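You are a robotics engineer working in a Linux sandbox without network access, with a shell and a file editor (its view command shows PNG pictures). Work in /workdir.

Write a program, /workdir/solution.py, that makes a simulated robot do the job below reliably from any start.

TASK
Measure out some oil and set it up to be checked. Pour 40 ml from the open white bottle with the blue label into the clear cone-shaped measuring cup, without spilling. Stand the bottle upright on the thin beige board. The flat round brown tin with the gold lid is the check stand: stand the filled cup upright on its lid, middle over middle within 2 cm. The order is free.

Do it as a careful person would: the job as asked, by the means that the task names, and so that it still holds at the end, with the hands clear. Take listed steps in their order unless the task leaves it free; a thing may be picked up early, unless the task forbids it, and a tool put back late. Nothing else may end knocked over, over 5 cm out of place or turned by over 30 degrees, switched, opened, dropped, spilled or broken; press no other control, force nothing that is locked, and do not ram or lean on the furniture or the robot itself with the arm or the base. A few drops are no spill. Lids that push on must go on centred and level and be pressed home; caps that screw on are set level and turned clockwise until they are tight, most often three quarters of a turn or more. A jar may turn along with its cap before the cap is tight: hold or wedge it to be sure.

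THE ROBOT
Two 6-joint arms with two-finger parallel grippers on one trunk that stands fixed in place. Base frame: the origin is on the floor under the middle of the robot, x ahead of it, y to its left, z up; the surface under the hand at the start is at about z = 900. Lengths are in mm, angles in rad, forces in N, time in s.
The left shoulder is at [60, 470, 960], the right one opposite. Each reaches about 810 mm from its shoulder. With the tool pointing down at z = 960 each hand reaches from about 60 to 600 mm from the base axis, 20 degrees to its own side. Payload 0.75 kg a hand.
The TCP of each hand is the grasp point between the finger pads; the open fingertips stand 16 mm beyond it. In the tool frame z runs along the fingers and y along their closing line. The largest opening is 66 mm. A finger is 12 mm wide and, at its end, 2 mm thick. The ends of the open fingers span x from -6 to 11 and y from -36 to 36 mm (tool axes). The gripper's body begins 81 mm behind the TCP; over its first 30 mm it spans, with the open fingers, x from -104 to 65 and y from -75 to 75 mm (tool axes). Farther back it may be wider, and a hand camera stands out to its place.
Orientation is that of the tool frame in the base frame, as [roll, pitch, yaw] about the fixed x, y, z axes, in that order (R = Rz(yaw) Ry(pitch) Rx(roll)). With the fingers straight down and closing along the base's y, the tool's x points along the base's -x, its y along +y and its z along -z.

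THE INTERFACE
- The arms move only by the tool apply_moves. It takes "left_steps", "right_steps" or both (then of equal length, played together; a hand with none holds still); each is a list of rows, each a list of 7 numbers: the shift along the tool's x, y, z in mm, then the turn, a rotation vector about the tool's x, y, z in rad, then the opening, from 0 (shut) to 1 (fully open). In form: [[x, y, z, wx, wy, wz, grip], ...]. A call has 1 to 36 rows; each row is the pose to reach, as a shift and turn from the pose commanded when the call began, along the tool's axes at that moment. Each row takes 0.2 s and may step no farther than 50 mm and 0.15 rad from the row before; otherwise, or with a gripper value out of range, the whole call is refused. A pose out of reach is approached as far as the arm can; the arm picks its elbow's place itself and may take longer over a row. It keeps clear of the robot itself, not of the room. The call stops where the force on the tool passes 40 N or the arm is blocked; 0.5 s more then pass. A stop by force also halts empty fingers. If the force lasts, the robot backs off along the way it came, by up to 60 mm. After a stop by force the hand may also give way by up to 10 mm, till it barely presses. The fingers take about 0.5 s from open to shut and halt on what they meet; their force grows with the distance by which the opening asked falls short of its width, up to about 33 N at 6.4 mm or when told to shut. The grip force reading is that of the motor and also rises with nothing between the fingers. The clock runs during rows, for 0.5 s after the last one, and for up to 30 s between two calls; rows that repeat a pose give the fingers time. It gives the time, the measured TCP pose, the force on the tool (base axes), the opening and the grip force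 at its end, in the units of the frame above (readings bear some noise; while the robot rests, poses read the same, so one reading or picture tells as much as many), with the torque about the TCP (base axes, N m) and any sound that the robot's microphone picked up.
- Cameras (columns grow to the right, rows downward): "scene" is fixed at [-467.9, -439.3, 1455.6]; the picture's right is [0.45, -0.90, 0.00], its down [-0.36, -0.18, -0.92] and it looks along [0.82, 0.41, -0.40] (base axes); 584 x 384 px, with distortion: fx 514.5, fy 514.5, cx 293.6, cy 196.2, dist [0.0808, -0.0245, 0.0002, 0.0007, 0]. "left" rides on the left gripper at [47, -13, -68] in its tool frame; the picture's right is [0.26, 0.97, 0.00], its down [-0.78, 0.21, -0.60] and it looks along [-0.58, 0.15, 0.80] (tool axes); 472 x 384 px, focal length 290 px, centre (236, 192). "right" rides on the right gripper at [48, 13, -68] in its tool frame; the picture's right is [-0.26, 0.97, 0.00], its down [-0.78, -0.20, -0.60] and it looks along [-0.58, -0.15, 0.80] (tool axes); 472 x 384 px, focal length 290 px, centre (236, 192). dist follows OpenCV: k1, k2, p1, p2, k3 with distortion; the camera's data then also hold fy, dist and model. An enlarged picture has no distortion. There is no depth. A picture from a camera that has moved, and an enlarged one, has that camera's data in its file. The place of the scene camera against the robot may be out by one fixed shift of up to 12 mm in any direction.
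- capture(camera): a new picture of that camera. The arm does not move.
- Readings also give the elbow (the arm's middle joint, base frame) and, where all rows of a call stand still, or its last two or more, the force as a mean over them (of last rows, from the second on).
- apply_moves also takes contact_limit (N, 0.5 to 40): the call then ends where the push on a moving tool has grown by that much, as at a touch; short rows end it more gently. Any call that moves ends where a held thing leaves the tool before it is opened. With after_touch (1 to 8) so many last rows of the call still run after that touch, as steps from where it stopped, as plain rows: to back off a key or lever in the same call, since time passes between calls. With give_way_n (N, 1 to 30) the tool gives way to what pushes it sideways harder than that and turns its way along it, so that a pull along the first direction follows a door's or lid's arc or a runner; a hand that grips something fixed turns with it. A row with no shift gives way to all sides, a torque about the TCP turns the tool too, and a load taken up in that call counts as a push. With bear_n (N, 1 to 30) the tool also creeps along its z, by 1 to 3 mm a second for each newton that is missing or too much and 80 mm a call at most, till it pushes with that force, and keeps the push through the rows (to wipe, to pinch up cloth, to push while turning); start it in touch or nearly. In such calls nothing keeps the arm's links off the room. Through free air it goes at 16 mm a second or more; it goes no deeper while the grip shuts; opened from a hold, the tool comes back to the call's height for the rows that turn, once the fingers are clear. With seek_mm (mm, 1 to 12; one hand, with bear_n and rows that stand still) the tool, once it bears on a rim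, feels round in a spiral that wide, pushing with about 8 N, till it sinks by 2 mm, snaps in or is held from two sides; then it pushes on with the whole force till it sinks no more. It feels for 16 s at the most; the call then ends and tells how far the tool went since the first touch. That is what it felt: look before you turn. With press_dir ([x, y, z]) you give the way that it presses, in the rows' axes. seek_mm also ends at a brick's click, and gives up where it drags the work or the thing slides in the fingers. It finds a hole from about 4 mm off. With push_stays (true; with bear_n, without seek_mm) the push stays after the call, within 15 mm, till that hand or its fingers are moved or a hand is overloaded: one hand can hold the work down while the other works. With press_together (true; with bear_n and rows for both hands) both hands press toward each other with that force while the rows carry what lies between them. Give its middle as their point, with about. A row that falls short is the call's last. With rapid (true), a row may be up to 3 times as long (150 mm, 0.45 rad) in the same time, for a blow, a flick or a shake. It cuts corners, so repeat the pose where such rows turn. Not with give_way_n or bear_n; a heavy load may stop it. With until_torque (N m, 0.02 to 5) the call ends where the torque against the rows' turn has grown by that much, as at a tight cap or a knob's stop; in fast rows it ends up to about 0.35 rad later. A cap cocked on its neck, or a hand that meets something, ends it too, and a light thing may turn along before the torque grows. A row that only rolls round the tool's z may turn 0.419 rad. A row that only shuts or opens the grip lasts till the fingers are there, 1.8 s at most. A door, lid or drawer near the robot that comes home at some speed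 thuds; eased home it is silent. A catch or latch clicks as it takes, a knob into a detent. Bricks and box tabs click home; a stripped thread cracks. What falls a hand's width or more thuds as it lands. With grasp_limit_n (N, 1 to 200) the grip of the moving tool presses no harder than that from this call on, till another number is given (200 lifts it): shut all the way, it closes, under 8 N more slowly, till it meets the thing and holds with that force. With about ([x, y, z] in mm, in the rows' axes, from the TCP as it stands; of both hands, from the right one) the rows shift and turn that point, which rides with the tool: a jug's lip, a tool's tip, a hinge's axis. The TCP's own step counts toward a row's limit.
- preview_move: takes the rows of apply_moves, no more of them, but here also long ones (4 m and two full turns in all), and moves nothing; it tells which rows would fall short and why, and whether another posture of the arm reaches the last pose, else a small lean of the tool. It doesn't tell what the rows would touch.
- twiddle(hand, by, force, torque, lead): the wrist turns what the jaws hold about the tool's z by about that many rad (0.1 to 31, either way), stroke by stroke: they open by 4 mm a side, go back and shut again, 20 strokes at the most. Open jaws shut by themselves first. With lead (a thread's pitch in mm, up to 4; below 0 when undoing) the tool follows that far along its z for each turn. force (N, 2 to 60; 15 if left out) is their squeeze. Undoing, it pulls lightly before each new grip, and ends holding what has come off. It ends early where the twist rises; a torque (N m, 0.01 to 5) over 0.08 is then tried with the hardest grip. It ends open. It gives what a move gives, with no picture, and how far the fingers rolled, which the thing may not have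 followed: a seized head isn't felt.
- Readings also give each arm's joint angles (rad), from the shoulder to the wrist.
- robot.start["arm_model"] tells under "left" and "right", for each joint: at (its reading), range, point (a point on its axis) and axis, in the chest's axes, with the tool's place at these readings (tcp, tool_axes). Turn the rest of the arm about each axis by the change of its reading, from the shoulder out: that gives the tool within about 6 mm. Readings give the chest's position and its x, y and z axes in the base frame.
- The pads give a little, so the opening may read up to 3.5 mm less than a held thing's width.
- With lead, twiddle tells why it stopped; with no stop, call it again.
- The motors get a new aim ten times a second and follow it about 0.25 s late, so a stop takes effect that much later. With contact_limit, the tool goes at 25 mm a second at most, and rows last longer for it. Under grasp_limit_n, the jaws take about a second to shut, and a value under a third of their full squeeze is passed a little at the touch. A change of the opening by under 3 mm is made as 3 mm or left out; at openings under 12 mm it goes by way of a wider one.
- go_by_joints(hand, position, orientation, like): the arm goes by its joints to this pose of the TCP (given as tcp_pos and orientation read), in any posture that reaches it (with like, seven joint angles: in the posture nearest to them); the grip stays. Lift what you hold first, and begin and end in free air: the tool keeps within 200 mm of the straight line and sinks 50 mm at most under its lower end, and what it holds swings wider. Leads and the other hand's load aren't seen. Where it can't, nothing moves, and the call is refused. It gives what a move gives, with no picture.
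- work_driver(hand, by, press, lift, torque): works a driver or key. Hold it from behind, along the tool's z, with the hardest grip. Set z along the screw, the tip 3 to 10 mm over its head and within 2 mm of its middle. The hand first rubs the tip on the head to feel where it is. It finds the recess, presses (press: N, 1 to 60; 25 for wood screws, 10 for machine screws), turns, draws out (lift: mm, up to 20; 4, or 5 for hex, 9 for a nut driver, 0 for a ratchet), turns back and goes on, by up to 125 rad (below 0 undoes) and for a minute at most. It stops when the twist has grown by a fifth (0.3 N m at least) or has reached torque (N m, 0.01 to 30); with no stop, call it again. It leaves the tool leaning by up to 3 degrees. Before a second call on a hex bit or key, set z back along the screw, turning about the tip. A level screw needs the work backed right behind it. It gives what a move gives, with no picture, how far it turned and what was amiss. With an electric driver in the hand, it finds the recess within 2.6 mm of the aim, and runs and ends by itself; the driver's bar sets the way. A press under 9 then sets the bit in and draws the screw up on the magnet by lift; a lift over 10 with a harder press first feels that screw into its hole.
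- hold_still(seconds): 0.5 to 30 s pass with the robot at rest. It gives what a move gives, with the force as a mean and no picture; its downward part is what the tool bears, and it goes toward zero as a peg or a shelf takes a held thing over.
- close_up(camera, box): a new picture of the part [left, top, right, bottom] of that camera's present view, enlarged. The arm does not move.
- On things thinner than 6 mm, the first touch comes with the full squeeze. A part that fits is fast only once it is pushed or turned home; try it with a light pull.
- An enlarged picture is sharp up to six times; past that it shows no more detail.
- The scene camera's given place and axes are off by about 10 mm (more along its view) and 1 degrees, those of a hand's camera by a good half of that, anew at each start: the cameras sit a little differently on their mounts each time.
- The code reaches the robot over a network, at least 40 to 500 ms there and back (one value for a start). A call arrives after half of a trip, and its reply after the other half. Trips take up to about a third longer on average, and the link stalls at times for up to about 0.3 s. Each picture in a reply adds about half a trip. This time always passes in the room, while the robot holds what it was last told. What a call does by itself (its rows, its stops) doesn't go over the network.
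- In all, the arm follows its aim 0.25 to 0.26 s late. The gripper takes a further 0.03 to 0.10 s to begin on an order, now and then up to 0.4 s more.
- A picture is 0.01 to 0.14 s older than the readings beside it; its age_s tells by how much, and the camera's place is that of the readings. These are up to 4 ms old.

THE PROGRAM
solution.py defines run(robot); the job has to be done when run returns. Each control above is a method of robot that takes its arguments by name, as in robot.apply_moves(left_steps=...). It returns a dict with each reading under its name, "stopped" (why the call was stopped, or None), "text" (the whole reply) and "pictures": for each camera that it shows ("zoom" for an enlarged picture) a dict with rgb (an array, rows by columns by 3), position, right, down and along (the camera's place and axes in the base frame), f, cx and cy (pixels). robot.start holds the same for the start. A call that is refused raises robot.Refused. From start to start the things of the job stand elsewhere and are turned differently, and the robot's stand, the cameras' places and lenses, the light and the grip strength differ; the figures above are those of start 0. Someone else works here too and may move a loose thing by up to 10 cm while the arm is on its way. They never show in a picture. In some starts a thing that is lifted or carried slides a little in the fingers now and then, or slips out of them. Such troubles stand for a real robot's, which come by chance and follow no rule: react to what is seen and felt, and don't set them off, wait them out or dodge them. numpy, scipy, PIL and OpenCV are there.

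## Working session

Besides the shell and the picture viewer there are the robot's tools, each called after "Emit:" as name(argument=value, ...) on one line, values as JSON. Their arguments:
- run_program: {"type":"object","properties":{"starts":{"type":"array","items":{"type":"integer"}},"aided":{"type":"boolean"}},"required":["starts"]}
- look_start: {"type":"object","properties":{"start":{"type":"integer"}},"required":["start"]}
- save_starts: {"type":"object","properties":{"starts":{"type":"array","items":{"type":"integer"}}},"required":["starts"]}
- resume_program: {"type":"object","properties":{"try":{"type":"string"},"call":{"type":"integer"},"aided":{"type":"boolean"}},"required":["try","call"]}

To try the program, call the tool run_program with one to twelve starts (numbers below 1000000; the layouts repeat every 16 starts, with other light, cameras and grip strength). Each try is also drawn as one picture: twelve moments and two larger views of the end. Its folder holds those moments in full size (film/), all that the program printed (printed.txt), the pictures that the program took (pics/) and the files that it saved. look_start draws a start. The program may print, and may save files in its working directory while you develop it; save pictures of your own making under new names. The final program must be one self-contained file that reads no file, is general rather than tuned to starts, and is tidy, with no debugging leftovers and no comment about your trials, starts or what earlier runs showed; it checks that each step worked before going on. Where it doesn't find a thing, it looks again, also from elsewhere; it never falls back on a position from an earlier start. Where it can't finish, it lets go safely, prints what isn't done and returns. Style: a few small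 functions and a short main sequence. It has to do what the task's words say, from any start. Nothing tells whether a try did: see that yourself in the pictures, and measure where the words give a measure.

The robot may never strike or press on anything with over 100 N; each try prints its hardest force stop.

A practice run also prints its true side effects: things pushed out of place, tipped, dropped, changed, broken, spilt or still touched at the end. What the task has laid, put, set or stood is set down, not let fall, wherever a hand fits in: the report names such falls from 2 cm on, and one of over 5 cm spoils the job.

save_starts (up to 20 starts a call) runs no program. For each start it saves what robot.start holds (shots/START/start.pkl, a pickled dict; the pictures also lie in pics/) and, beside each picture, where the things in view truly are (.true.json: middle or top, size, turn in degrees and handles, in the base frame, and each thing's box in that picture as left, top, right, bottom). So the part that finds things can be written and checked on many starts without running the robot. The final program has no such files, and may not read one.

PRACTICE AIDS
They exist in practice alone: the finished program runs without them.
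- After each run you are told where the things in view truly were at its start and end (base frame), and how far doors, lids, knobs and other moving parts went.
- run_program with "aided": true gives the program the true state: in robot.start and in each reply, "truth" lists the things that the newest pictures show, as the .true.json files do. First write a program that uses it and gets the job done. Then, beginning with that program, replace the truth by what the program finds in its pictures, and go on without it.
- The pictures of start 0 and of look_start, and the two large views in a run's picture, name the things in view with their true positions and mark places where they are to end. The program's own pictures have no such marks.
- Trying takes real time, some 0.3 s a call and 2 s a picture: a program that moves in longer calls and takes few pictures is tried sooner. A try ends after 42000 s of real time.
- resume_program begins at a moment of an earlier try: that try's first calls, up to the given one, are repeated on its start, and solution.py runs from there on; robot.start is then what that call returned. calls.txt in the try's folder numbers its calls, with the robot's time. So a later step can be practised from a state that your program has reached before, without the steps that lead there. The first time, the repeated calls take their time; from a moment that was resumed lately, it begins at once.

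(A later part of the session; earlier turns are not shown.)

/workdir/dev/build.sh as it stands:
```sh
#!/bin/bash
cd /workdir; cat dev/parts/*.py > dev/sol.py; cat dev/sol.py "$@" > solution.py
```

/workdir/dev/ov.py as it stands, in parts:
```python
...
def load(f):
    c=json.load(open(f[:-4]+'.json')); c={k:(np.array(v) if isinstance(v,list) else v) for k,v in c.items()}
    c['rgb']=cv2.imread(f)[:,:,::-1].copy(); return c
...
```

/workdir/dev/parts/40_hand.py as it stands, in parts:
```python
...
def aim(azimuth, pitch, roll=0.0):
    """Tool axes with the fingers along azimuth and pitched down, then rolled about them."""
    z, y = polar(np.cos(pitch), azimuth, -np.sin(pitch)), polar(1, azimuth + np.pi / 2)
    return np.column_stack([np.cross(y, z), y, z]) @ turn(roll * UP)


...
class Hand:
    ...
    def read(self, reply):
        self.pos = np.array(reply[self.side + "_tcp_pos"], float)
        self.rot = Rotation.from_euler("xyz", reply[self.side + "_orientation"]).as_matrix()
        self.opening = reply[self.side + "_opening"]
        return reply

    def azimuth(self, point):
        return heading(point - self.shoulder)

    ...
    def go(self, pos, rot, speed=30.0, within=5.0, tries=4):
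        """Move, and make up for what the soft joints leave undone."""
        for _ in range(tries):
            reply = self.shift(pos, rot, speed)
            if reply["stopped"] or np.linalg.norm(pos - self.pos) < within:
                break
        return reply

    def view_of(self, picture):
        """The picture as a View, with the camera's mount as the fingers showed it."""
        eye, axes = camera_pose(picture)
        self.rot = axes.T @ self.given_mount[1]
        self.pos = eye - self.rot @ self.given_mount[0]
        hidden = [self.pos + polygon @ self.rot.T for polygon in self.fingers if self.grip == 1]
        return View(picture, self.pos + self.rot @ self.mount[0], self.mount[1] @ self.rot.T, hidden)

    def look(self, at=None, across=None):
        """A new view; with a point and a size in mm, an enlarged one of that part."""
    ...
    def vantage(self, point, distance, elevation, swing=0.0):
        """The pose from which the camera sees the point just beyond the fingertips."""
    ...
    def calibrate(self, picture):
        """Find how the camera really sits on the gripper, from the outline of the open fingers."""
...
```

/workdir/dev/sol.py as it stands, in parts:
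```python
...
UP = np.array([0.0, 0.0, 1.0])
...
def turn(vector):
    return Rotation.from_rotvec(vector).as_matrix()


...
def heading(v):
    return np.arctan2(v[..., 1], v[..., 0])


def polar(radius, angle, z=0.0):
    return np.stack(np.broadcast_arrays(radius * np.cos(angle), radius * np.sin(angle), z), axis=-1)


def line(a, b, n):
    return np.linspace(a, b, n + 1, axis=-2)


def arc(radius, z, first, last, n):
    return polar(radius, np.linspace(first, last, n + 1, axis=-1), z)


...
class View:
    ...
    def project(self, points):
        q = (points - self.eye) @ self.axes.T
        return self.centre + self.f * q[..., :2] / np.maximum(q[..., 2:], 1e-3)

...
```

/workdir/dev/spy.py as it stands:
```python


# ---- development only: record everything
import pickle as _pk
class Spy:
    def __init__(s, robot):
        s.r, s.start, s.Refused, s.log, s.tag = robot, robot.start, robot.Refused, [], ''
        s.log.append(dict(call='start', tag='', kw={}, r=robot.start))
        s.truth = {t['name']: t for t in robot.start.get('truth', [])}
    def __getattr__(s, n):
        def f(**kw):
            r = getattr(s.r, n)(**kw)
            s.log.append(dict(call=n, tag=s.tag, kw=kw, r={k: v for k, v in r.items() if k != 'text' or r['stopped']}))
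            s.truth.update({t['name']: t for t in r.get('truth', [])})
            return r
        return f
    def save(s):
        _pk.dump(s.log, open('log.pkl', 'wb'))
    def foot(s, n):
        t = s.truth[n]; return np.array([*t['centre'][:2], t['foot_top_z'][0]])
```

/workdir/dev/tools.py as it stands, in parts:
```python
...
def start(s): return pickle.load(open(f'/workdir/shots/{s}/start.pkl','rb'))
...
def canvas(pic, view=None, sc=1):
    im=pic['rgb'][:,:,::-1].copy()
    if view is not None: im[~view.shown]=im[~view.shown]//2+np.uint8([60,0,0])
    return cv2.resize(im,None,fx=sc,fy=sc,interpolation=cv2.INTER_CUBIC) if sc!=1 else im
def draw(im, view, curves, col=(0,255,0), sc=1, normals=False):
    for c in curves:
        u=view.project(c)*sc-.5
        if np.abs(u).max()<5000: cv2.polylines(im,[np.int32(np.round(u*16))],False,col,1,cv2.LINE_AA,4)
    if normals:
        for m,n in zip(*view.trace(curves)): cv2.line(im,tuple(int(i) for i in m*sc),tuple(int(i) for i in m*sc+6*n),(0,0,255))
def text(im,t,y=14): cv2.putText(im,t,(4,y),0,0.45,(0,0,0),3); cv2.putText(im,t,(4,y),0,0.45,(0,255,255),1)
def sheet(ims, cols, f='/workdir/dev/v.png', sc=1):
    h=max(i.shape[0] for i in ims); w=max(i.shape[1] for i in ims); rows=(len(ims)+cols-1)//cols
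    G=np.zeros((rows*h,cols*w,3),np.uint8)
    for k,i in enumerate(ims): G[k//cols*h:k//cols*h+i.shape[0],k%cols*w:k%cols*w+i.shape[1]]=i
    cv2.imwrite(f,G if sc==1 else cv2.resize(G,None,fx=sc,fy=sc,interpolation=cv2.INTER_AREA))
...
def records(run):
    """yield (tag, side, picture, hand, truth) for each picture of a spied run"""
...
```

View /workdir/dev/v.png

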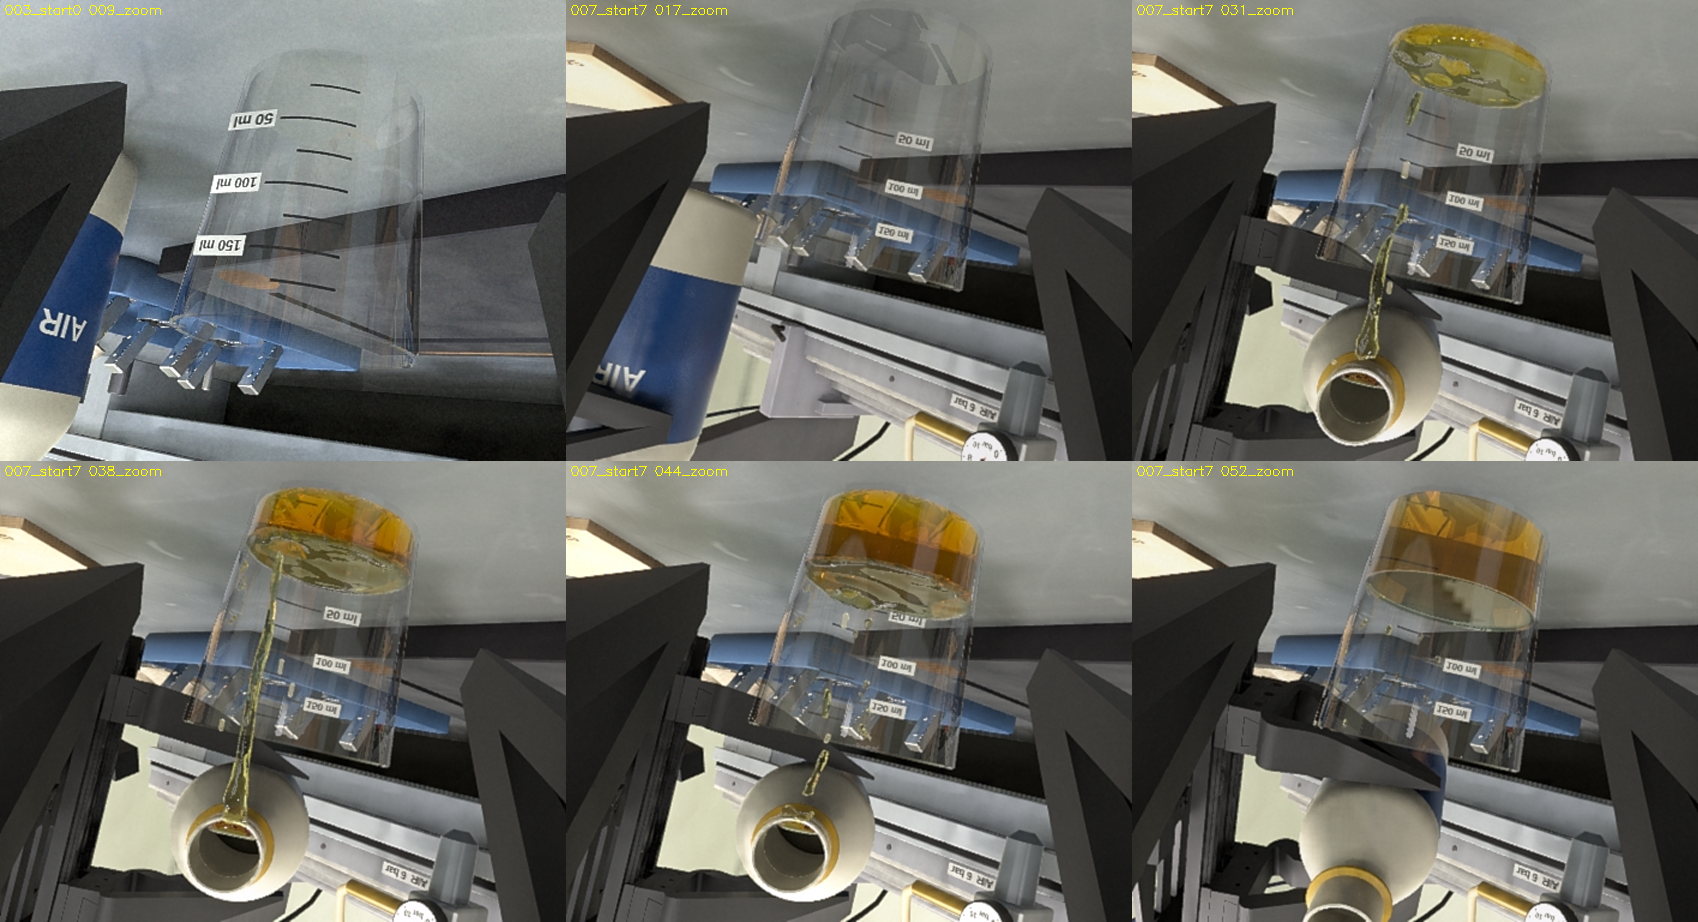

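```bash
cd /workdir
cat > dev/e7.py <<'E'
def run(robot):
    robot = Spy(robot)
    try:
        L, R = Hand(robot, 'left'), Hand(robot, 'right')
        for h in (L, R): h.calibrate(h.whole)
        cup = robot.foot('measuring cup'); bot = robot.foot('oil bottle')
        robot.tag = 'cup'
        L.go(*L.vantage(cup+35*UP, 300, 0.8), speed=50, tries=1)
        for d, el, sw in ((190, 0.9, 0), (190, 0.55, 0.0), (180, 0.55, 0.45), (180, 0.55, -0.3)):
            L.go(*L.vantage(cup+35*UP, d, el, sw), tries=2); L.look(cup+35*UP, 115)
        for sw, z in ((0, 80), (0.3, 80)):
            az = L.azimuth(cup)+sw; rot = aim(az, 0.85)
            L.go(cup + polar(-155, az, z) - rot@L.mount[0], rot); L.look(cup+35*UP, 115); L.look(cup+15*UP, 70)
        L.go(*L.vantage(cup+35*UP, 330, 0.9), speed=50, tries=1)
        robot.tag = 'bottle'
        for d, el in ((300, 0.8), (230, 0.5), (200, 0.25)):
            R.go(*R.vantage(bot+90*UP, d, el), tries=2); R.look(bot+80*UP, 200); R.look(bot+130*UP, 90)
    finally:
        robot.save()
E
dev/build.sh dev/spy.py dev/e7.py
```

```text
(no output)
```

Emit:
run_program(starts=[0], aided=true)

```text
start 0: the program ran to its end; ended at 35 s after 32 calls; force stops 0; side effects: none; picture: runs/011_start0/film.png
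truly, at the start (base frame, mm): oil bottle middle [431.0, -173.0, 979.0], turned -139.0 degrees; measuring cup middle [458.0, -52.0, 938.0], turned -107.0 degrees; batch board middle [297.0, -383.0, 903.0], turned 90.0 degrees; wax tin middle [356.0, 172.0, 914.0], turned -110.0 degrees; lid middle [300.0, -130.0, 908.0], turned -90.0 degrees; hinge arm middle [547.0, -329.0, 940.0], turned to -0.0 degrees (shut 0.0, open 100.0); second cup bit middle [396.0, 809.0, 1102.0], turned to 0.0 degrees (shut 0.0, open 360.0); hinge arm middle [547.0, -411.0, 940.0], turned to -0.0 degrees (shut 0.0, open 100.0); second boring head middle [394.0, 809.0, 1290.0], slid to -0.0 (shut 0.0, open 192.0); cup hinge middle [565.0, -328.0, 910.0], turned -88.0 degrees; cup hinge middle [565.0, -412.0, 910.0], turned -93.0 degrees; hinge arm middle [625.0, -329.0, 940.0], turned to -0.0 degrees (shut 0.0, open 100.0); hinge arm middle [625.0, -412.0, 940.0], turned to -0.0 degrees (shut 0.0, open 100.0); door panel middle [644.0, 328.0, 963.0], turned -90.0 degrees; cup hinge middle [643.0, -328.0, 910.0], turned -86.0 degrees; door panel middle [644.0, 331.0, 945.0], turned -91.0 degrees
truly, at the end (base frame, mm): oil bottle middle [431.0, -173.0, 979.0], turned -139.0 degrees; measuring cup middle [458.0, -52.0, 938.0], turned -107.0 degrees; batch board middle [297.0, -383.0, 903.0], turned 90.0 degrees; wax tin middle [356.0, 172.0, 914.0], turned -110.0 degrees; lid middle [300.0, -130.0, 908.0], turned -90.0 degrees; hinge arm middle [547.0, -329.0, 940.0], turned to -0.0 degrees (shut 0.0, open 100.0); cup hinge middle [565.0, -328.0, 910.0], turned -88.0 degrees; hinge arm middle [547.0, -411.0, 940.0], turned to -0.0 degrees (shut 0.0, open 100.0); cup hinge middle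 [565.0, -412.0, 910.0], turned -93.0 degrees; hinge arm middle [625.0, -329.0, 940.0], turned to -0.0 degrees (shut 0.0, open 100.0); cup hinge middle [643.0, -328.0, 910.0], turned -86.0 degrees; hinge arm middle [625.0, -412.0, 940.0], turned to -0.0 degrees (shut 0.0, open 100.0); hinge tray middle [655.0, -370.0, 914.0], turned -90.0 degrees; cup hinge middle [643.0, -412.0, 910.0], turned -90.0 degrees; bored door panel middle [640.0, -65.0, 909.0], turned -89.0 degrees; hinge arm middle [703.0, -328.0, 940.0], turned to -0.0 degrees (shut 0.0, open 100.0)
truly, parts that move: hinge arm turns from 0 (shut) to 100 (open) degrees: -0 at the start, -0 to -0 on the way, -0 at the end; second cup bit turns from 0 (shut) to 360 (open) degrees: 0 at the start, 0 to 0 on the way, 0 at the end; hinge arm turns from 0 (shut) to 100 (open) degrees: -0 at the start, -0 to -0 on the way, -0 at the end; second boring head slides from 0 (shut) to 192 (open) mm: -0 at the start, -0 to -0 on the way, -0 at the end; hinge arm turns from 0 (shut) to 100 (open) degrees: -0 at the start, -0 to -0 on the way, -0 at the end; hinge arm turns from 0 (shut) to 100 (open) degrees: -0 at the start, -0 to -0 on the way, -0 at the end; emergency stop button slides from 0 (shut) to 12 (open) mm: 0 at the start, 0 to 0 on the way, 0 at the end; drill head switch turns from 0 (shut) to 90 (open) degrees: 0 at the start, 0 to 0 on the way, 0 at the end
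```

```bash
cd /workdir; cat > dev/t.py <<'E'
from tools import *
ims=[]
for tag,side,pic,h,T in records('/workdir/runs/011_start0'):
    im=canvas(pic); text(im,f'{len(ims)} {tag}'); ims.append(im)
sheet(ims[:8],4)
sheet(ims[8:],4,f='/workdir/dev/v2.png')
E
cd dev; python3 t.py
```

```text
(no output)
```

View /workdir/dev/v.png

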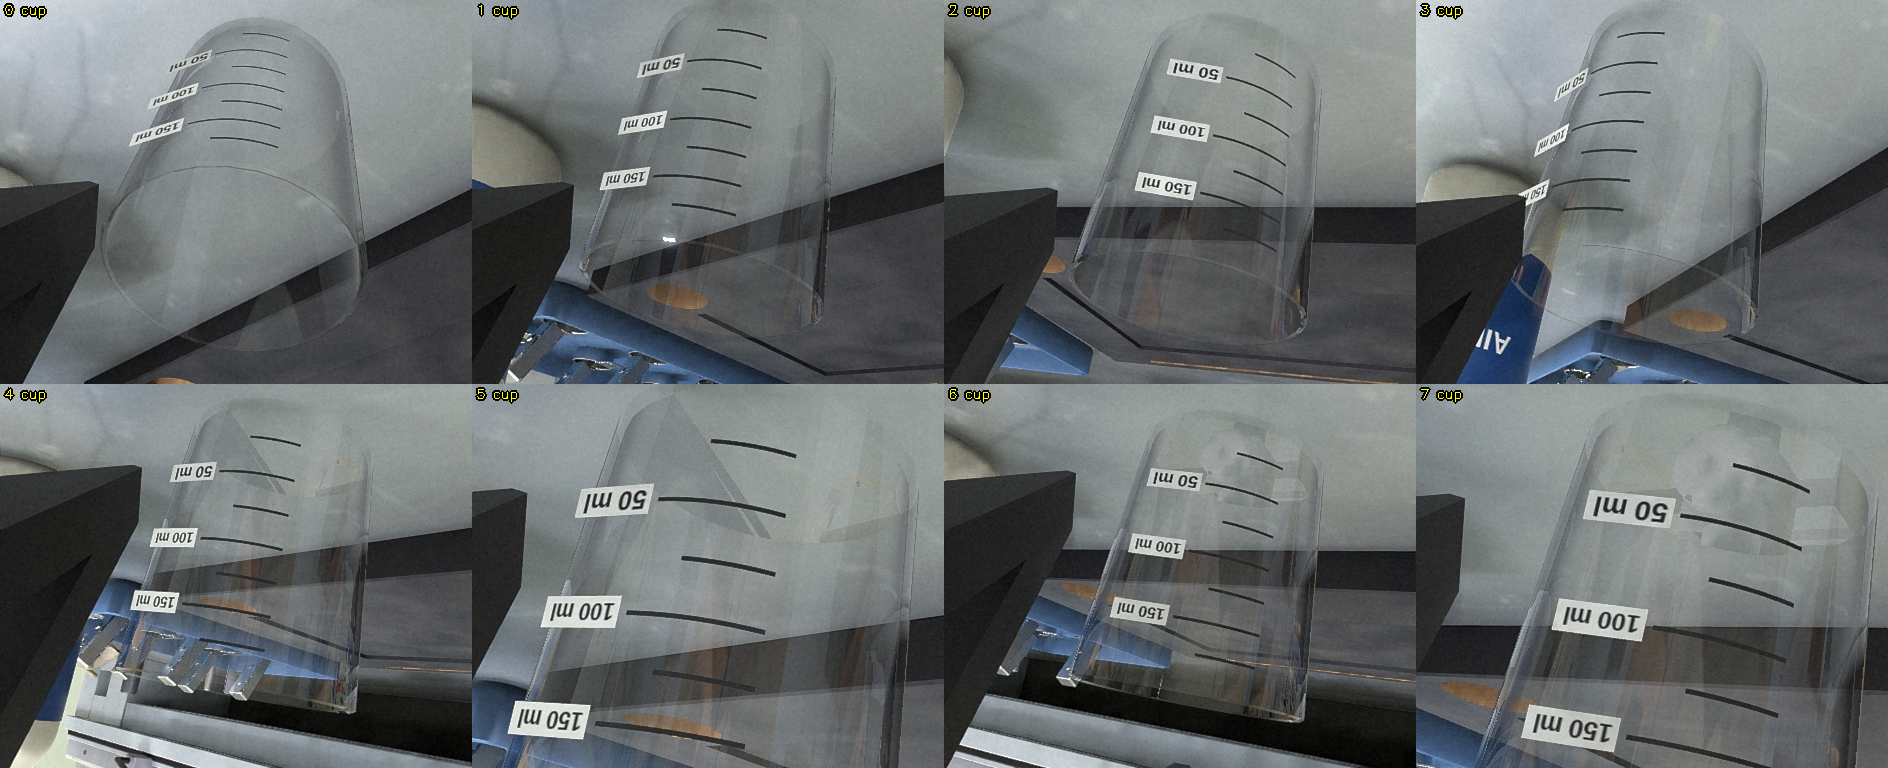

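View /workdir/dev/v2.png

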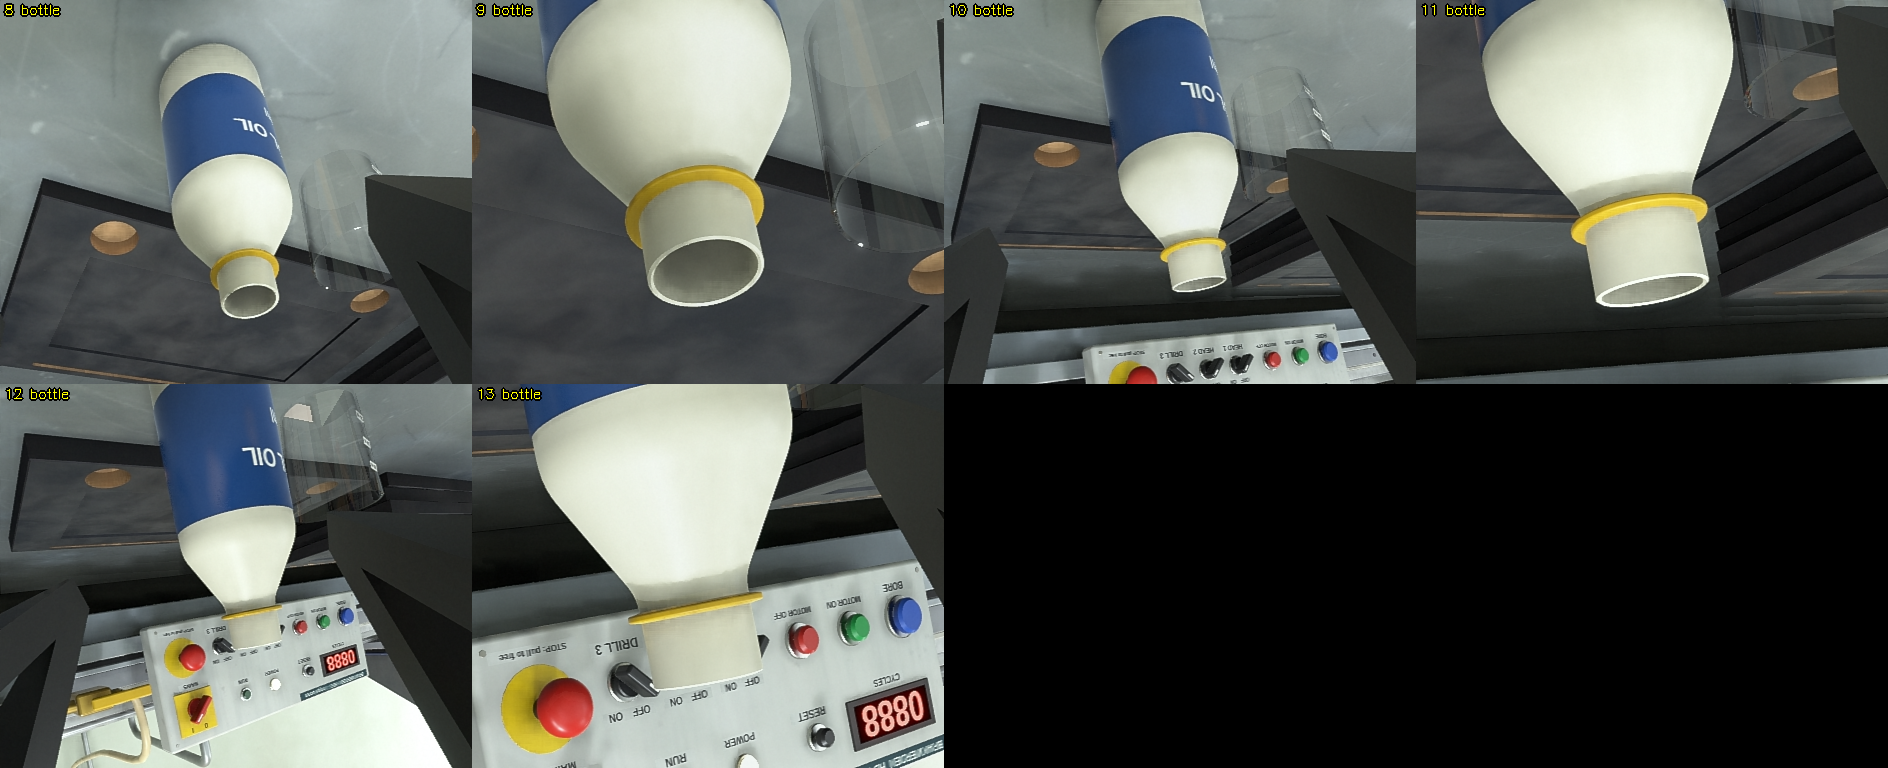

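```bash
cd /workdir/dev; cat > cupfit.py <<'E'
from tools import *
recs=list(records('/workdir/runs/011_start0'))[:8]
V=[h.view_of(p) for _,_,p,h,_ in recs]; T=recs[0][4]; C=foot(T,'cup'); yaw=np.radians(-107)
ticks={0:{1:(243,33,289,41),2:(215,53,287,57),3:(233,66,285,74),4:(203,86,283,92),5:(222,100,282,110),6:(188,121,280,128),7:(210,138,278,147)},
1:{1:(718,29,767,38),2:(688,60,762,68),3:(702,89,756,98),4:(671,118,751,127),5:(687,147,746,156),6:(653,176,741,186),7:(672,204,736,215)},
2:{1:(1255,54,1295,77),2:(1226,77,1292,107),3:(1244,113,1289,136),4:(1212,135,1286,165),5:(1234,170,1283,194)},
3:{1:(1618,37,1665,33),2:(1591,72,1658,63),3:(1599,95,1651,92),4:(1572,128,1644,122),5:(1581,152,1637,151),6:(1553,185,1630,181),7:(1563,210,1623,210)},
4:{1:(250,436,301,445),2:(219,471,295,480),3:(233,505,289,515),4:(201,538,283,549),5:(216,572,276,583),6:(183,603,270,616),7:(199,638,264,650)},
5:{1:(711,440,796,456),2:(658,498,785,515),3:(682,558,776,574),4:(627,612,765,632),5:(653,672,755,689),6:(596,723,745,746)},
6:{1:(1237,453,1283,469),2:(1205,483,1278,503),3:(1223,521,1273,537),5:(1209,589,1264,603),6:(1173,616,1259,635),7:(1195,654,1255,668)},
7:{1:(1733,465,1809,491),2:(1680,515,1802,548),3:(1709,579,1794,605),5:(1686,691,1778,715)}}
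tags={0:[(190,62),(173,97),(157,132)],1:[(661,66),(643,122),(625,178)],2:[(1195,71),(1180,129),(1165,186)],3:[(1571,85),(1552,139)],4:[(193,472),(174,537),(155,602)],5:[(614,501),(581,611),(549,719)],6:[(1175,479),(1157,546),(1140,612)],7:[(1629,509),(1599,620),(1571,729)]}
rim={0:[(101,240),(230,166),(367,270),(260,350),(160,174),(320,194)],1:[(581,265),(825,315),(670,240)],2:[(1072,265),(1307,325),(1150,255),(1240,343)],3:[(1511,275),(1757,322),(1600,244)],4:[(110,668),(356,713)],6:[(1057,679),(1304,722)]}
base={0:[(262,16),(190,50),(335,65)],2:[(1228,14),(1150,45),(1310,60)],6:[(1220,409),(1160,425),(1305,445)],7:[(1700,393),(1610,415),(1840,450)]}
def off(i): return np.array([472*(i%4),384*(i//4)])-.5
pose_of=[0,1,2,3,4,4,5,5]
def place(P,i,x):
    p=x[14+6*pose_of[i]:][:6]; return C+p[:3]+P@turn(p[3:]).T
def geo(x): return x[:7],x[7],x[8],x[9],x[10],x[11],x[12],x[13]
def dist(u,curve):
    a,b=curve[:-1],curve[1:]; d=b-a; t=np.clip(((u-a)*d).sum(1)/(d*d).sum(1),0,1); return np.linalg.norm(a+t[:,None]*d-u,axis=1).min()
def res(x):
    z,r0,a0,a1,a2,a3,dr,dt=geo(x); R=lambda h:r0+(33-r0)*h/75; o=[]
    for i,v in enumerate(V):
        for k,e in ticks[i].items():
            P=polar(R(z[k-1])+dt,yaw+np.array([a1 if k%2 else a2,a0]),z[k-1])
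            o+=list((v.project(place(P,i,x))-(np.reshape(e,(2,2))-off(i))).ravel())
        for k,e in enumerate(tags[i]):
            o+=list(v.project(place(polar(R(z[2*k+1])+dr,yaw+a3,z[2*k+1]),i,x))-(e-off(i)))
        for e in rim.get(i,[]): o.append(.5*dist(e-off(i),v.project(place(arc(33,75,0,2*np.pi,200),i,x))))
        for e in base.get(i,[]): o.append(.5*dist(e-off(i),v.project(place(arc(r0,0,0,2*np.pi,200),i,x))))
    return np.r_[o,(x[14:].reshape(-1,6)/[8,8,8,.04,.04,.04]).ravel(),(dt-.1)/.1]
x=np.r_[np.array([15,25,34,43,52,60,68]),28,-2.4,-1.9,-1.6,-1.4,.5,0,np.zeros(36)]
r=least_squares(res,x,loss='soft_l1'); x=r.x
print('rms',np.sqrt(np.mean(r.fun**2))); print(x[:7],x[7],np.degrees(x[8:12]),x[12:14]); print(x[14:].reshape(-1,6)*[1,1,1,57,57,57])
z,r0,a0,a1,a2,a3,dr,dt=geo(x); R=lambda h:r0+(33-r0)*h/75
ims=[]
for i in (0,2,5,7):
    v=V[i]; im=canvas(recs[i][2],sc=2); e=v.eye-place(np.zeros(3),i,x); w=heading(e); hf=np.arccos(30.5/np.linalg.norm(e[:2]))
    cs=[arc(33,75,0,2*np.pi,80),arc(r0,0,0,2*np.pi,80)]+[arc(R(h),h,yaw+a0,yaw+(a2 if k%2 else a1),8) for k,h in enumerate(z)]
    P=np.vstack([arc(33,75,0,2*np.pi,120),arc(r0,0,0,2*np.pi,120)])
    for u in v.project(place(P,i,x)): cv2.circle(im,tuple(int(a) for a in u*2),1,(0,255,0),-1)
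    draw(im,v,[place(c,i,x) for c in cs[2:]],sc=2); ims.append(im)
sheet(ims,2)
pickle.dump(x,open('cupx.pkl','wb'))
E
python3 cupfit.py
```

```text
rms 0.7127315536601606
[11.81 21.9  31.56 40.56 49.33 57.55 65.61] 27.71866477385772 [-130.48 -104.29  -92.17  -77.25] [1.19 0.18]
[[-2.26  8.62 -1.44  0.4   1.32 -0.8 ]
 [ 0.29  8.95 -4.51  0.49  1.02  0.15]
 [ 1.23 10.33 -4.34  0.43  0.95  0.4 ]
 [-0.34  6.75 -2.5   0.36  1.05 -0.77]
 [ 2.17  8.04 -5.36  0.38  1.05  0.02]
 [ 4.43 10.15 -4.93  0.32  0.48  0.9 ]]
```

View /workdir/dev/v.png

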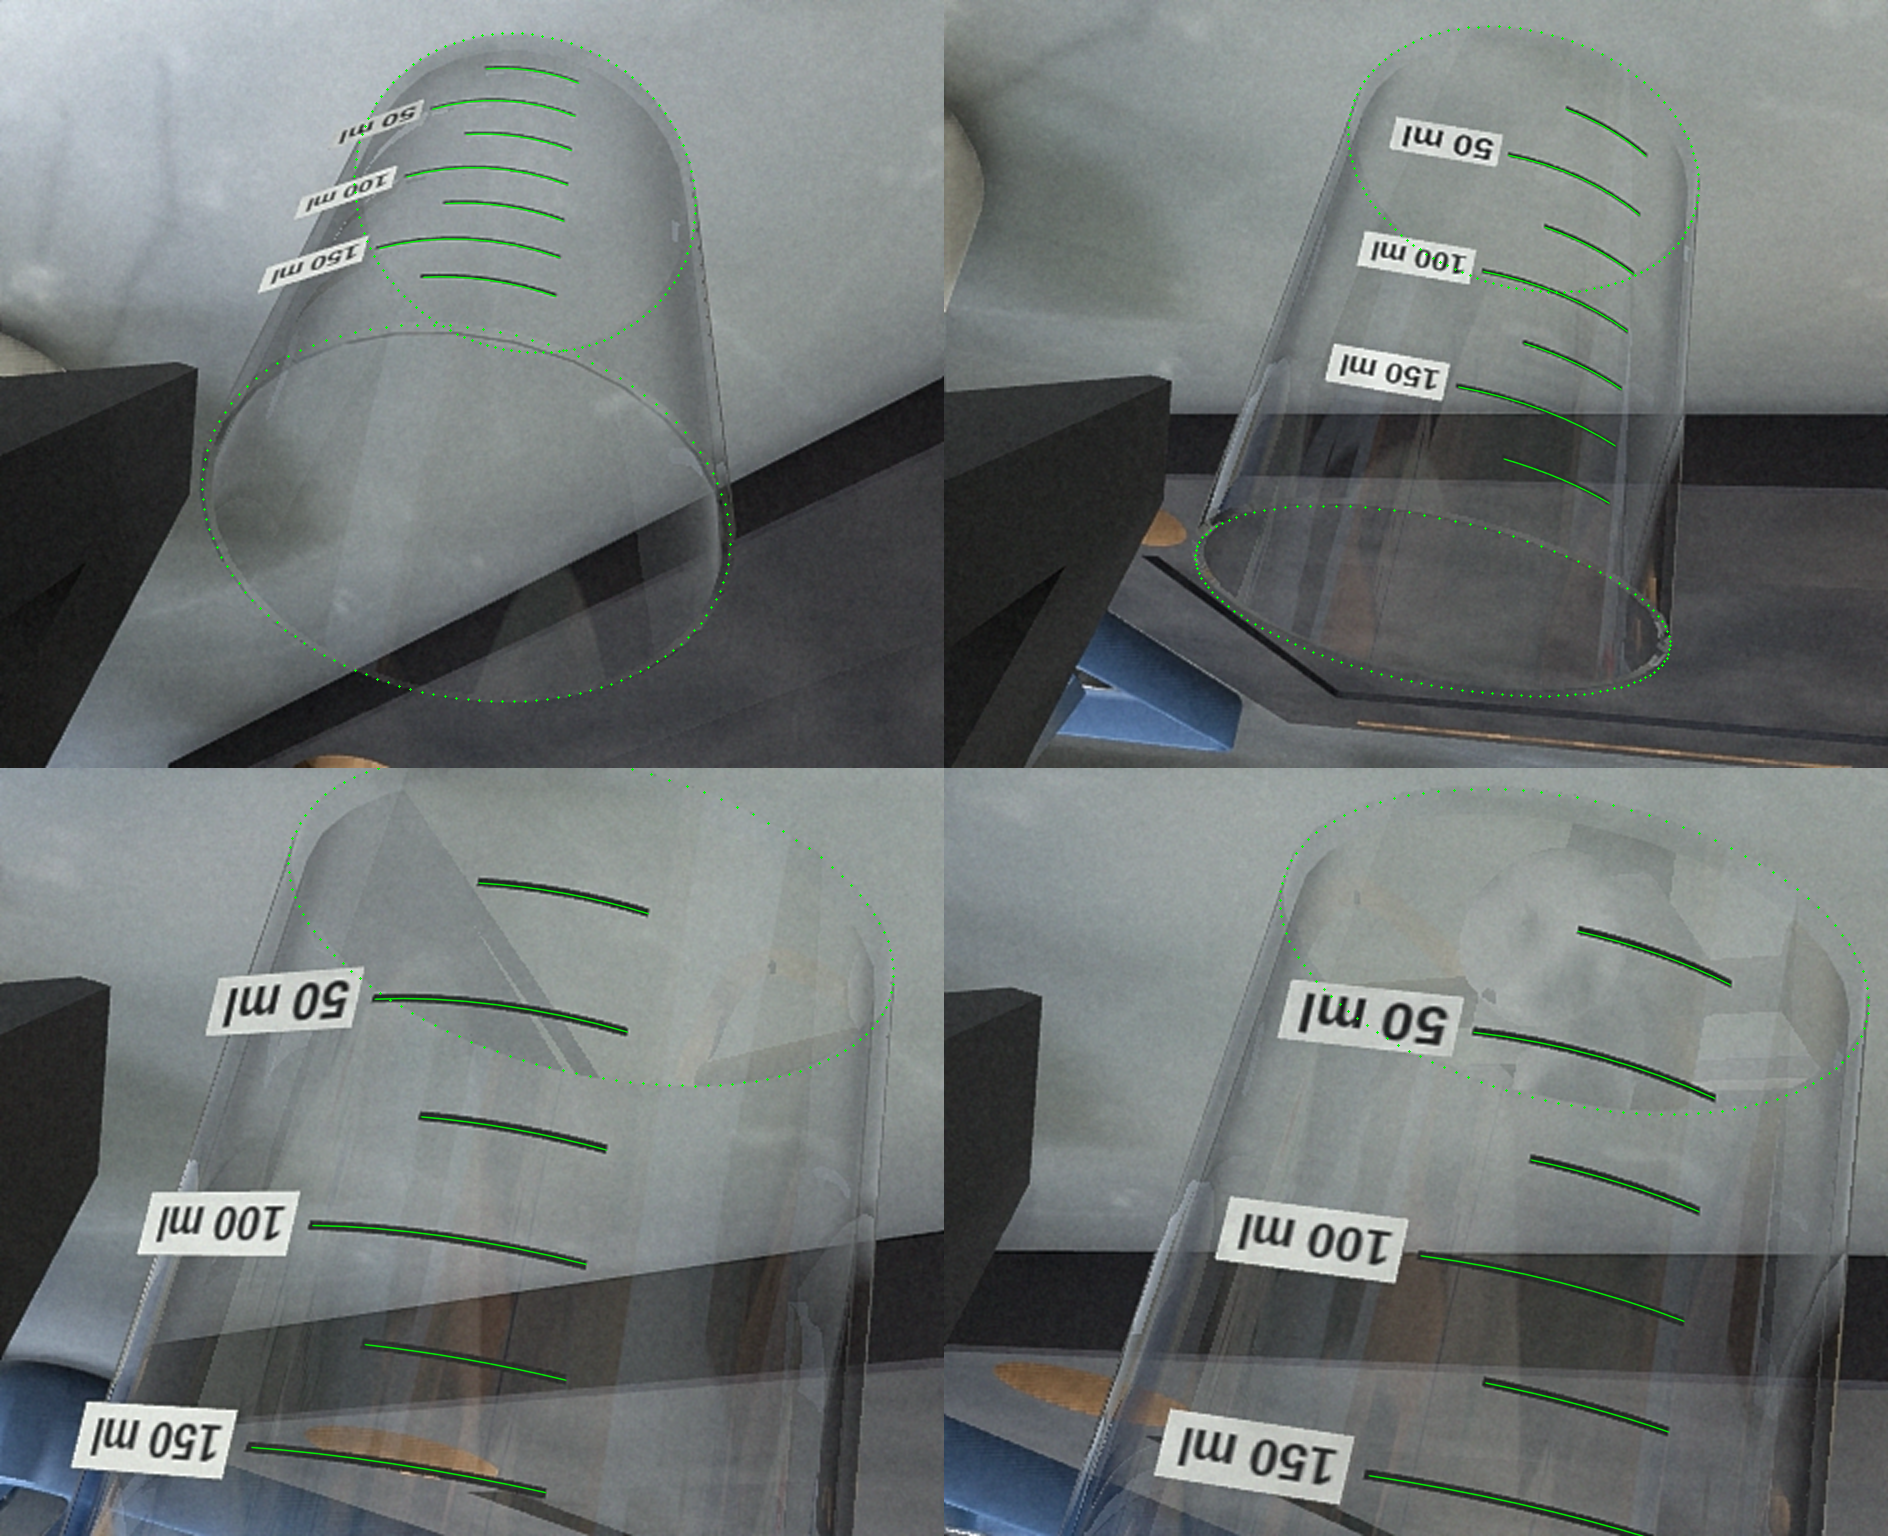

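```bash
cd /workdir/dev
cat > t.py <<'E'
exec(open('cupfit.py').read().split('x=np.r_[np.array([15')[0])
x=pickle.load(open('cupx.pkl','rb'))
cor={5:((0,768),[[(219,977),(364,968),(353,1027),(206,1036)],[(152,1192),(300,1192),(287,1256),(138,1254)],[(85,1402),(238,1410),(224,1479),(72,1470)]]),
7:((944,768),[[(1291,980),(1464,997),(1454,1057),(1278,1037)],[(1229,1197),(1408,1219),(1396,1283),(1215,1260)],[(1170,1409),(1354,1436),(1341,1504),(1155,1474)]]),
2:((944,0),[[(1399,118),(1502,135),(1495,166),(1390,148)],[(1367,232),(1476,250),(1468,285),(1358,265)],[(1336,345),(1450,363),(1442,401),(1326,381)]]),
0:((0,0),[[(345,125),(423,99),(417,119),(335,147)],[(308,194),(397,166),(391,187),(295,218)],[(268,266),(369,236),(363,260),(258,293)]])}
for k in range(3):
  for c in range(4):
    f=lambda p:np.concatenate([V[i].project(place(p@turn((yaw+x[11])*UP).T,i,x))-(np.array(cc[k][c])+.5-o)/2 for i,(o,cc) in cor.items()])
    r=least_squares(f,[30,0,30]); print(k,c,r.x,np.abs(r.fun).max().round(2))
st=start(0); m=st['arm_model']['right']
for k,v in m.items(): print(k,v)
for s in range(16):
    T={t['name']:t for f in glob.glob(f'/workdir/shots/{s}*/pics/*.true.json') if int(f.split('/')[3])==s for t in json.load(open(f))['things']}
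    for s2 in (s+16,s+32):
        T={**{t['name']:t for f in glob.glob(f'/workdir/shots/{s2}/pics/*.true.json') for t in json.load(open(f))['things']},**T}
    c,b,bo,ti=[foot(T,n)[:2] for n in('cup','bottle','board','tin')]
    pol=lambda v:'%3.0f@%4.0f'%(np.linalg.norm(v),np.degrees(heading(v)))
    tray=T.get('hinge tray',{}).get('centre')
    print(s,'cup',c,'bottle-cup',pol(b-c),'tin-cup',pol(ti-c),'R:b',pol(b-[60,-470]),'board',pol(bo-[60,-470]),'cup',pol(c-[60,-470]),'L:cup',pol(c-[60,470]),'tin',pol(ti-[60,470]),'board',pol(bo-[60,470]),'cap',foot(T,'lid')[:2],tray)
E
python3 t.py
```

```text
0 0 [32.44  6.39 19.58] 3.81
0 1 [29.06 -6.52 19.49] 0.91
0 2 [28.88 -6.52 24.31] 1.75
0 3 [32.18  6.69 24.31] 2.24
1 0 [33.64  6.46 38.13] 2.22
1 1 [30.32 -6.67 38.14] 0.39
1 2 [30.27 -6.74 43.08] 0.56
1 3 [33.52  6.63 43.04] 0.4
2 0 [34.89  6.38 55.1 ] 0.78
2 1 [31.48 -6.84 55.03] 0.36
2 2 [31.44 -6.95 60.  ] 0.42
2 3 [34.59  6.59 59.97] 1.51
at [0.65101, -0.04974, 0.0, 1.20969, -0.00209, 1.98915, 0.64664]
range [[-3.05433, 3.05433], [-1.81514, 1.22173], [0.0, 0.0], [0.03491, 3.10669], [-3.05433, 3.05433], [-1.8326, 2.19911], [-3.05433, 3.05433]]
point [[60.0, -470.0, -48.0], [60.0, -470.0, 0.0], [60.0, -470.0, 0.0], [95.4, -443.0, 302.6], [241.3, -331.9, 382.5], [314.2, -276.3, 422.4], [313.7, -277.0, 317.7]]
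axis [[0.0, 0.0, 1.0], [-0.606, 0.7955, 0.0], [0.0, 0.0, 0.0], [-0.606, 0.7955, 0.0], [0.7293, 0.5556, 0.3994], [-0.6053, 0.796, -0.0019], [-0.0049, -0.0061, -1.0]]
slides [False, False, False, False, False, False, False]
tcp [313.3, -277.5, 222.7]
tool_axes [[-1.0, -0.0027, 0.0041], [-0.0027, 1.0, -0.0061], [-0.0041, -0.0061, -1.0]]
0 cup [458. -52.] bottle-cup 124@-103 tin-cup 246@ 114 R:b 475@  39 board 252@  20 cup 577@  46 L:cup 656@ -53 tin 420@ -45 board 885@ -74 cap [ 300. -130.] None
1 cup [393. -36.] bottle-cup 109@ -71 tin-cup 194@  98 R:b 495@  42 board 279@  13 cup 547@  53 L:cup 606@ -57 tin 438@ -46 board 920@ -73 cap [ 300. -130.] None
2 cup [296.  20.] bottle-cup 162@ -55 tin-cup 291@  65 R:b 485@  47 board 362@  18 cup 544@  64 L:cup 508@ -62 tin 402@ -27 board 895@ -67 cap [300. -80.] None
3 cup [428.  58.] bottle-cup 143@ -74 tin-cup 123@ 172 R:b 565@  44 board 284@  31 cup 644@  55 L:cup 552@ -48 tin 465@ -58 board 831@ -73 cap [ 300. -130.] None
4 cup [439. -41.] bottle-cup 134@ -93 tin-cup 175@ 101 R:b 474@  38 board 340@  29 cup 572@  49 L:cup 636@ -53 tin 485@ -44 board 832@ -69 cap [ 300. -130.] None
5 cup [516. -38.] bottle-cup 143@-126 tin-cup 213@ 136 R:b 488@  40 board 387@  19 cup 628@  43 L:cup 683@ -48 tin 471@ -50 board 889@ -66 cap [ 350. -130.] None
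6 cup [292. -17.] bottle-cup 180@ -42 tin-cup 242@  70 R:b 493@  42 board 303@   6 cup 509@  63 L:cup 539@ -65 tin 406@ -40 board 956@ -72 cap [ 300. -130.] None
7 cup [425. -99.] bottle-cup  94@-105 tin-cup 316@ 100 R:b 440@  39 board 337@  25 cup 520@  45 L:cup 676@ -57 tin 403@ -40 board 857@ -69 cap [ 300. -130.] None
8 cup [426.  -8.] bottle-cup  96@-108 tin-cup 167@ 127 R:b 501@  48 board 357@  18 cup 589@  52 L:cup 602@ -53 tin 435@ -52 board 896@ -68 cap [ 300. -130.] None
9 cup [404.  16.] bottle-cup 161@ -66 tin-cup 157@  75 R:b 532@  40 board 396@  11 cup 595@  55 L:cup 570@ -53 tin 489@ -38 board 945@ -66 cap [ 350. -130.] None
10 cup [451. -30.] bottle-cup 129@ -60 tin-cup 156@ 107 R:b 562@  36 board 391@  14 cup 589@  48 L:cup 635@ -52 tin 492@ -45 board 925@ -66 cap [ 350. -130.] None
11 cup [520.  96.] bottle-cup 111@-126 tin-cup 157@ 165 R:b 619@  50 board 395@  38 cup 729@  51 L:cup 593@ -39 tin 454@ -47 board 761@ -66 cap [350.  20.] None
12 cup [438.  68.] bottle-cup 221@ -98 tin-cup 125@-168 R:b 472@  43 board 362@  15 cup 658@  55 L:cup 552@ -47 tin 499@ -59 board 913@ -68 cap [ 300. -130.] None
13 cup [299. -51.] bottle-cup 176@ -89 tin-cup 214@  75 R:b 342@  45 board 335@  20 cup 482@  60 L:cup 573@ -65 tin 431@ -47 board 882@ -69 cap [ 300. -130.] None
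14 cup [448. -17.] bottle-cup 164@ -83 tin-cup 236@ 118 R:b 500@  35 board 416@  25 cup 596@  49 L:cup 623@ -51 tin 392@ -45 board 854@ -64 cap [300. -30.] None
15 cup [429.  28.] bottle-cup 129@ -86 tin-cup 211@  87 R:b 528@  44 board 285@  18 cup 620@  53 L:cup 576@ -50 tin 445@ -31 board 895@ -72 cap [300. -80.] None
```

```bash
cd /workdir
cat > dev/e8.py <<'E'
def run(robot):
    L, R = Hand(robot, 'left'), Hand(robot, 'right')
    def prev(h, pos, rot):
        way = np.r_[(pos - h.pos) @ h.rot, Rotation.from_matrix(h.rot.T @ rot).as_rotvec()]
        r = robot.preview_move(**{h.side+'_steps': [[*map(float, w), 1.0] for w in line(0*way, way, 6)[1:]]})
        return r['text'][:260].replace('\n', ' ')
    R.go(R.shoulder + polar(330, 0.35, 150), aim(0.35, 0.4), speed=50)
    for p in (0.2, 0.3, 0.45):
        for r, z in ((252, 986), (200, 1000), (170, 1005), (200, 1150)):
            print(p, r, z, prev(R, R.shoulder + polar(r, 0.35, z-960), aim(0.35, p)))
    print(prev(R, R.shoulder + polar(740, 0.8, 55), aim(0.8, 0.3, -1.9)))
    print(prev(R, R.shoulder + polar(780, 0.8, 55), aim(0.8, 0.3, -1.9)))
E
dev/build.sh dev/e8.py
```

```text
(no output)
```

Emit:
run_program(starts=[0])

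```text
start 0: the program ran to its end; ended at 8 s after 15 calls; force stops 0; side effects: none; picture: runs/012_start0/film.png
truly, at the start (base frame, mm): oil bottle middle [431.0, -173.0, 979.0], turned -139.0 degrees; measuring cup middle [458.0, -52.0, 938.0], turned -107.0 degrees; batch board middle [297.0, -383.0, 903.0], turned 90.0 degrees; wax tin middle [356.0, 172.0, 914.0], turned -110.0 degrees; lid middle [300.0, -130.0, 908.0], turned -90.0 degrees; hinge arm middle [547.0, -329.0, 940.0], turned to -0.0 degrees (shut 0.0, open 100.0); second cup bit middle [396.0, 809.0, 1102.0], turned to 0.0 degrees (shut 0.0, open 360.0); hinge arm middle [547.0, -411.0, 940.0], turned to -0.0 degrees (shut 0.0, open 100.0); second boring head middle [394.0, 809.0, 1290.0], slid to -0.0 (shut 0.0, open 192.0); cup hinge middle [565.0, -328.0, 910.0], turned -88.0 degrees; cup hinge middle [565.0, -412.0, 910.0], turned -93.0 degrees; hinge arm middle [625.0, -329.0, 940.0], turned to -0.0 degrees (shut 0.0, open 100.0); hinge arm middle [625.0, -412.0, 940.0], turned to -0.0 degrees (shut 0.0, open 100.0); door panel middle [644.0, 328.0, 963.0], turned -90.0 degrees; cup hinge middle [643.0, -328.0, 910.0], turned -86.0 degrees; door panel middle [644.0, 331.0, 945.0], turned -91.0 degrees
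truly, at the end (base frame, mm): oil bottle middle [431.0, -173.0, 979.0], turned -139.0 degrees; measuring cup middle [458.0, -52.0, 938.0], turned -107.0 degrees; batch board middle [297.0, -383.0, 903.0], turned 90.0 degrees; wax tin middle [356.0, 172.0, 914.0], turned -110.0 degrees; hinge arm middle [547.0, -329.0, 940.0], turned to -0.0 degrees (shut 0.0, open 100.0); hinge arm middle [547.0, -411.0, 940.0], turned to -0.0 degrees (shut 0.0, open 100.0); cup hinge middle [565.0, -328.0, 910.0], turned -88.0 degrees; cup hinge middle [565.0, -412.0, 910.0], turned -93.0 degrees; hinge arm middle [625.0, -329.0, 940.0], turned to -0.0 degrees (shut 0.0, open 100.0); lid middle [300.0, -130.0, 908.0], turned -90.0 degrees; hinge arm middle [625.0, -412.0, 940.0], turned to -0.0 degrees (shut 0.0, open 100.0); cup hinge middle [643.0, -328.0, 910.0], turned -86.0 degrees; cup hinge middle [643.0, -412.0, 910.0], turned -90.0 degrees; hinge tray middle [655.0, -370.0, 914.0], turned -90.0 degrees; second cup bit middle [396.0, 809.0, 1102.0], turned to 0.0 degrees (shut 0.0, open 360.0); second boring head middle [394.0, 809.0, 1290.0], slid to -0.0 (shut 0.0, open 192.0)
truly, parts that move: hinge arm turns from 0 (shut) to 100 (open) degrees: -0 at the start, -0 to -0 on the way, -0 at the end; second cup bit turns from 0 (shut) to 360 (open) degrees: 0 at the start, 0 to 0 on the way, 0 at the end; hinge arm turns from 0 (shut) to 100 (open) degrees: -0 at the start, -0 to -0 on the way, -0 at the end; second boring head slides from 0 (shut) to 192 (open) mm: -0 at the start, -0 to -0 on the way, -0 at the end; hinge arm turns from 0 (shut) to 100 (open) degrees: -0 at the start, -0 to -0 on the way, -0 at the end; hinge arm turns from 0 (shut) to 100 (open) degrees: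 -0 at the start, -0 to -0 on the way, -0 at the end
0.2 252 986 every row is in reach
0.2 200 1000 right hand would fall short: row 6 (row 6: the arm would meet the robot's body; short by 8.0 mm and 0.017 rad; no clear posture reaches the last pose from here; it does with the tool turned by [-0.035, -0.017, -0.262] rad about the base axes)
0.2 170 1005 right hand would fall short: row 5, 6 (row 5: the arm would meet the robot's body; short by 11.0 mm and 0.017 rad; no clear posture reaches the last pose from here; it does with the tool turned by [-0.087, 0.157, -0.175] rad about the base axes)
0.2 200 1150 every row is in reach
0.3 252 986 every row is in reach
0.3 200 1000 right hand would fall short: row 6 (row 6: the arm would meet the robot's body; short by 5.0 mm and 0.0 rad; no clear posture reaches the last pose from here; it does with the tool turned by [-0.07, -0.017, -0.244] rad about the base axes)
0.3 170 1005 right hand would fall short: row 5, 6 (row 5: the arm would meet the robot's body; short by 7.0 mm and 0.0 rad; no clear posture reaches the last pose from here; it does with the tool turned by [-0.105, 0.157, -0.175] rad about the base axes)
0.3 200 1150 every row is in reach
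0.45 252 986 every row is in reach
0.45 200 1000 every row is in reach
0.45 170 1005 right hand would fall short: row 6 (row 6: the arm would meet the robot's body; short by 27.0 mm and 0.0 rad; no clear posture reaches the last pose from here; it does with the tool turned by [-0.105, -0.035, -0.244] rad about the base axes)
0.45 200 1150 every row is in reach
right hand would fall short: row 6 (row 6: the arm can't take that pose from this posture; short by 32.0 mm and 0.14 rad; another posture of the arm reaches the last pose)
right hand would fall short: row 6 (row 6: the arm can't take that pose from this posture; short by 64.0 mm and 0.262 rad; another posture of the arm reaches the last pose)
```

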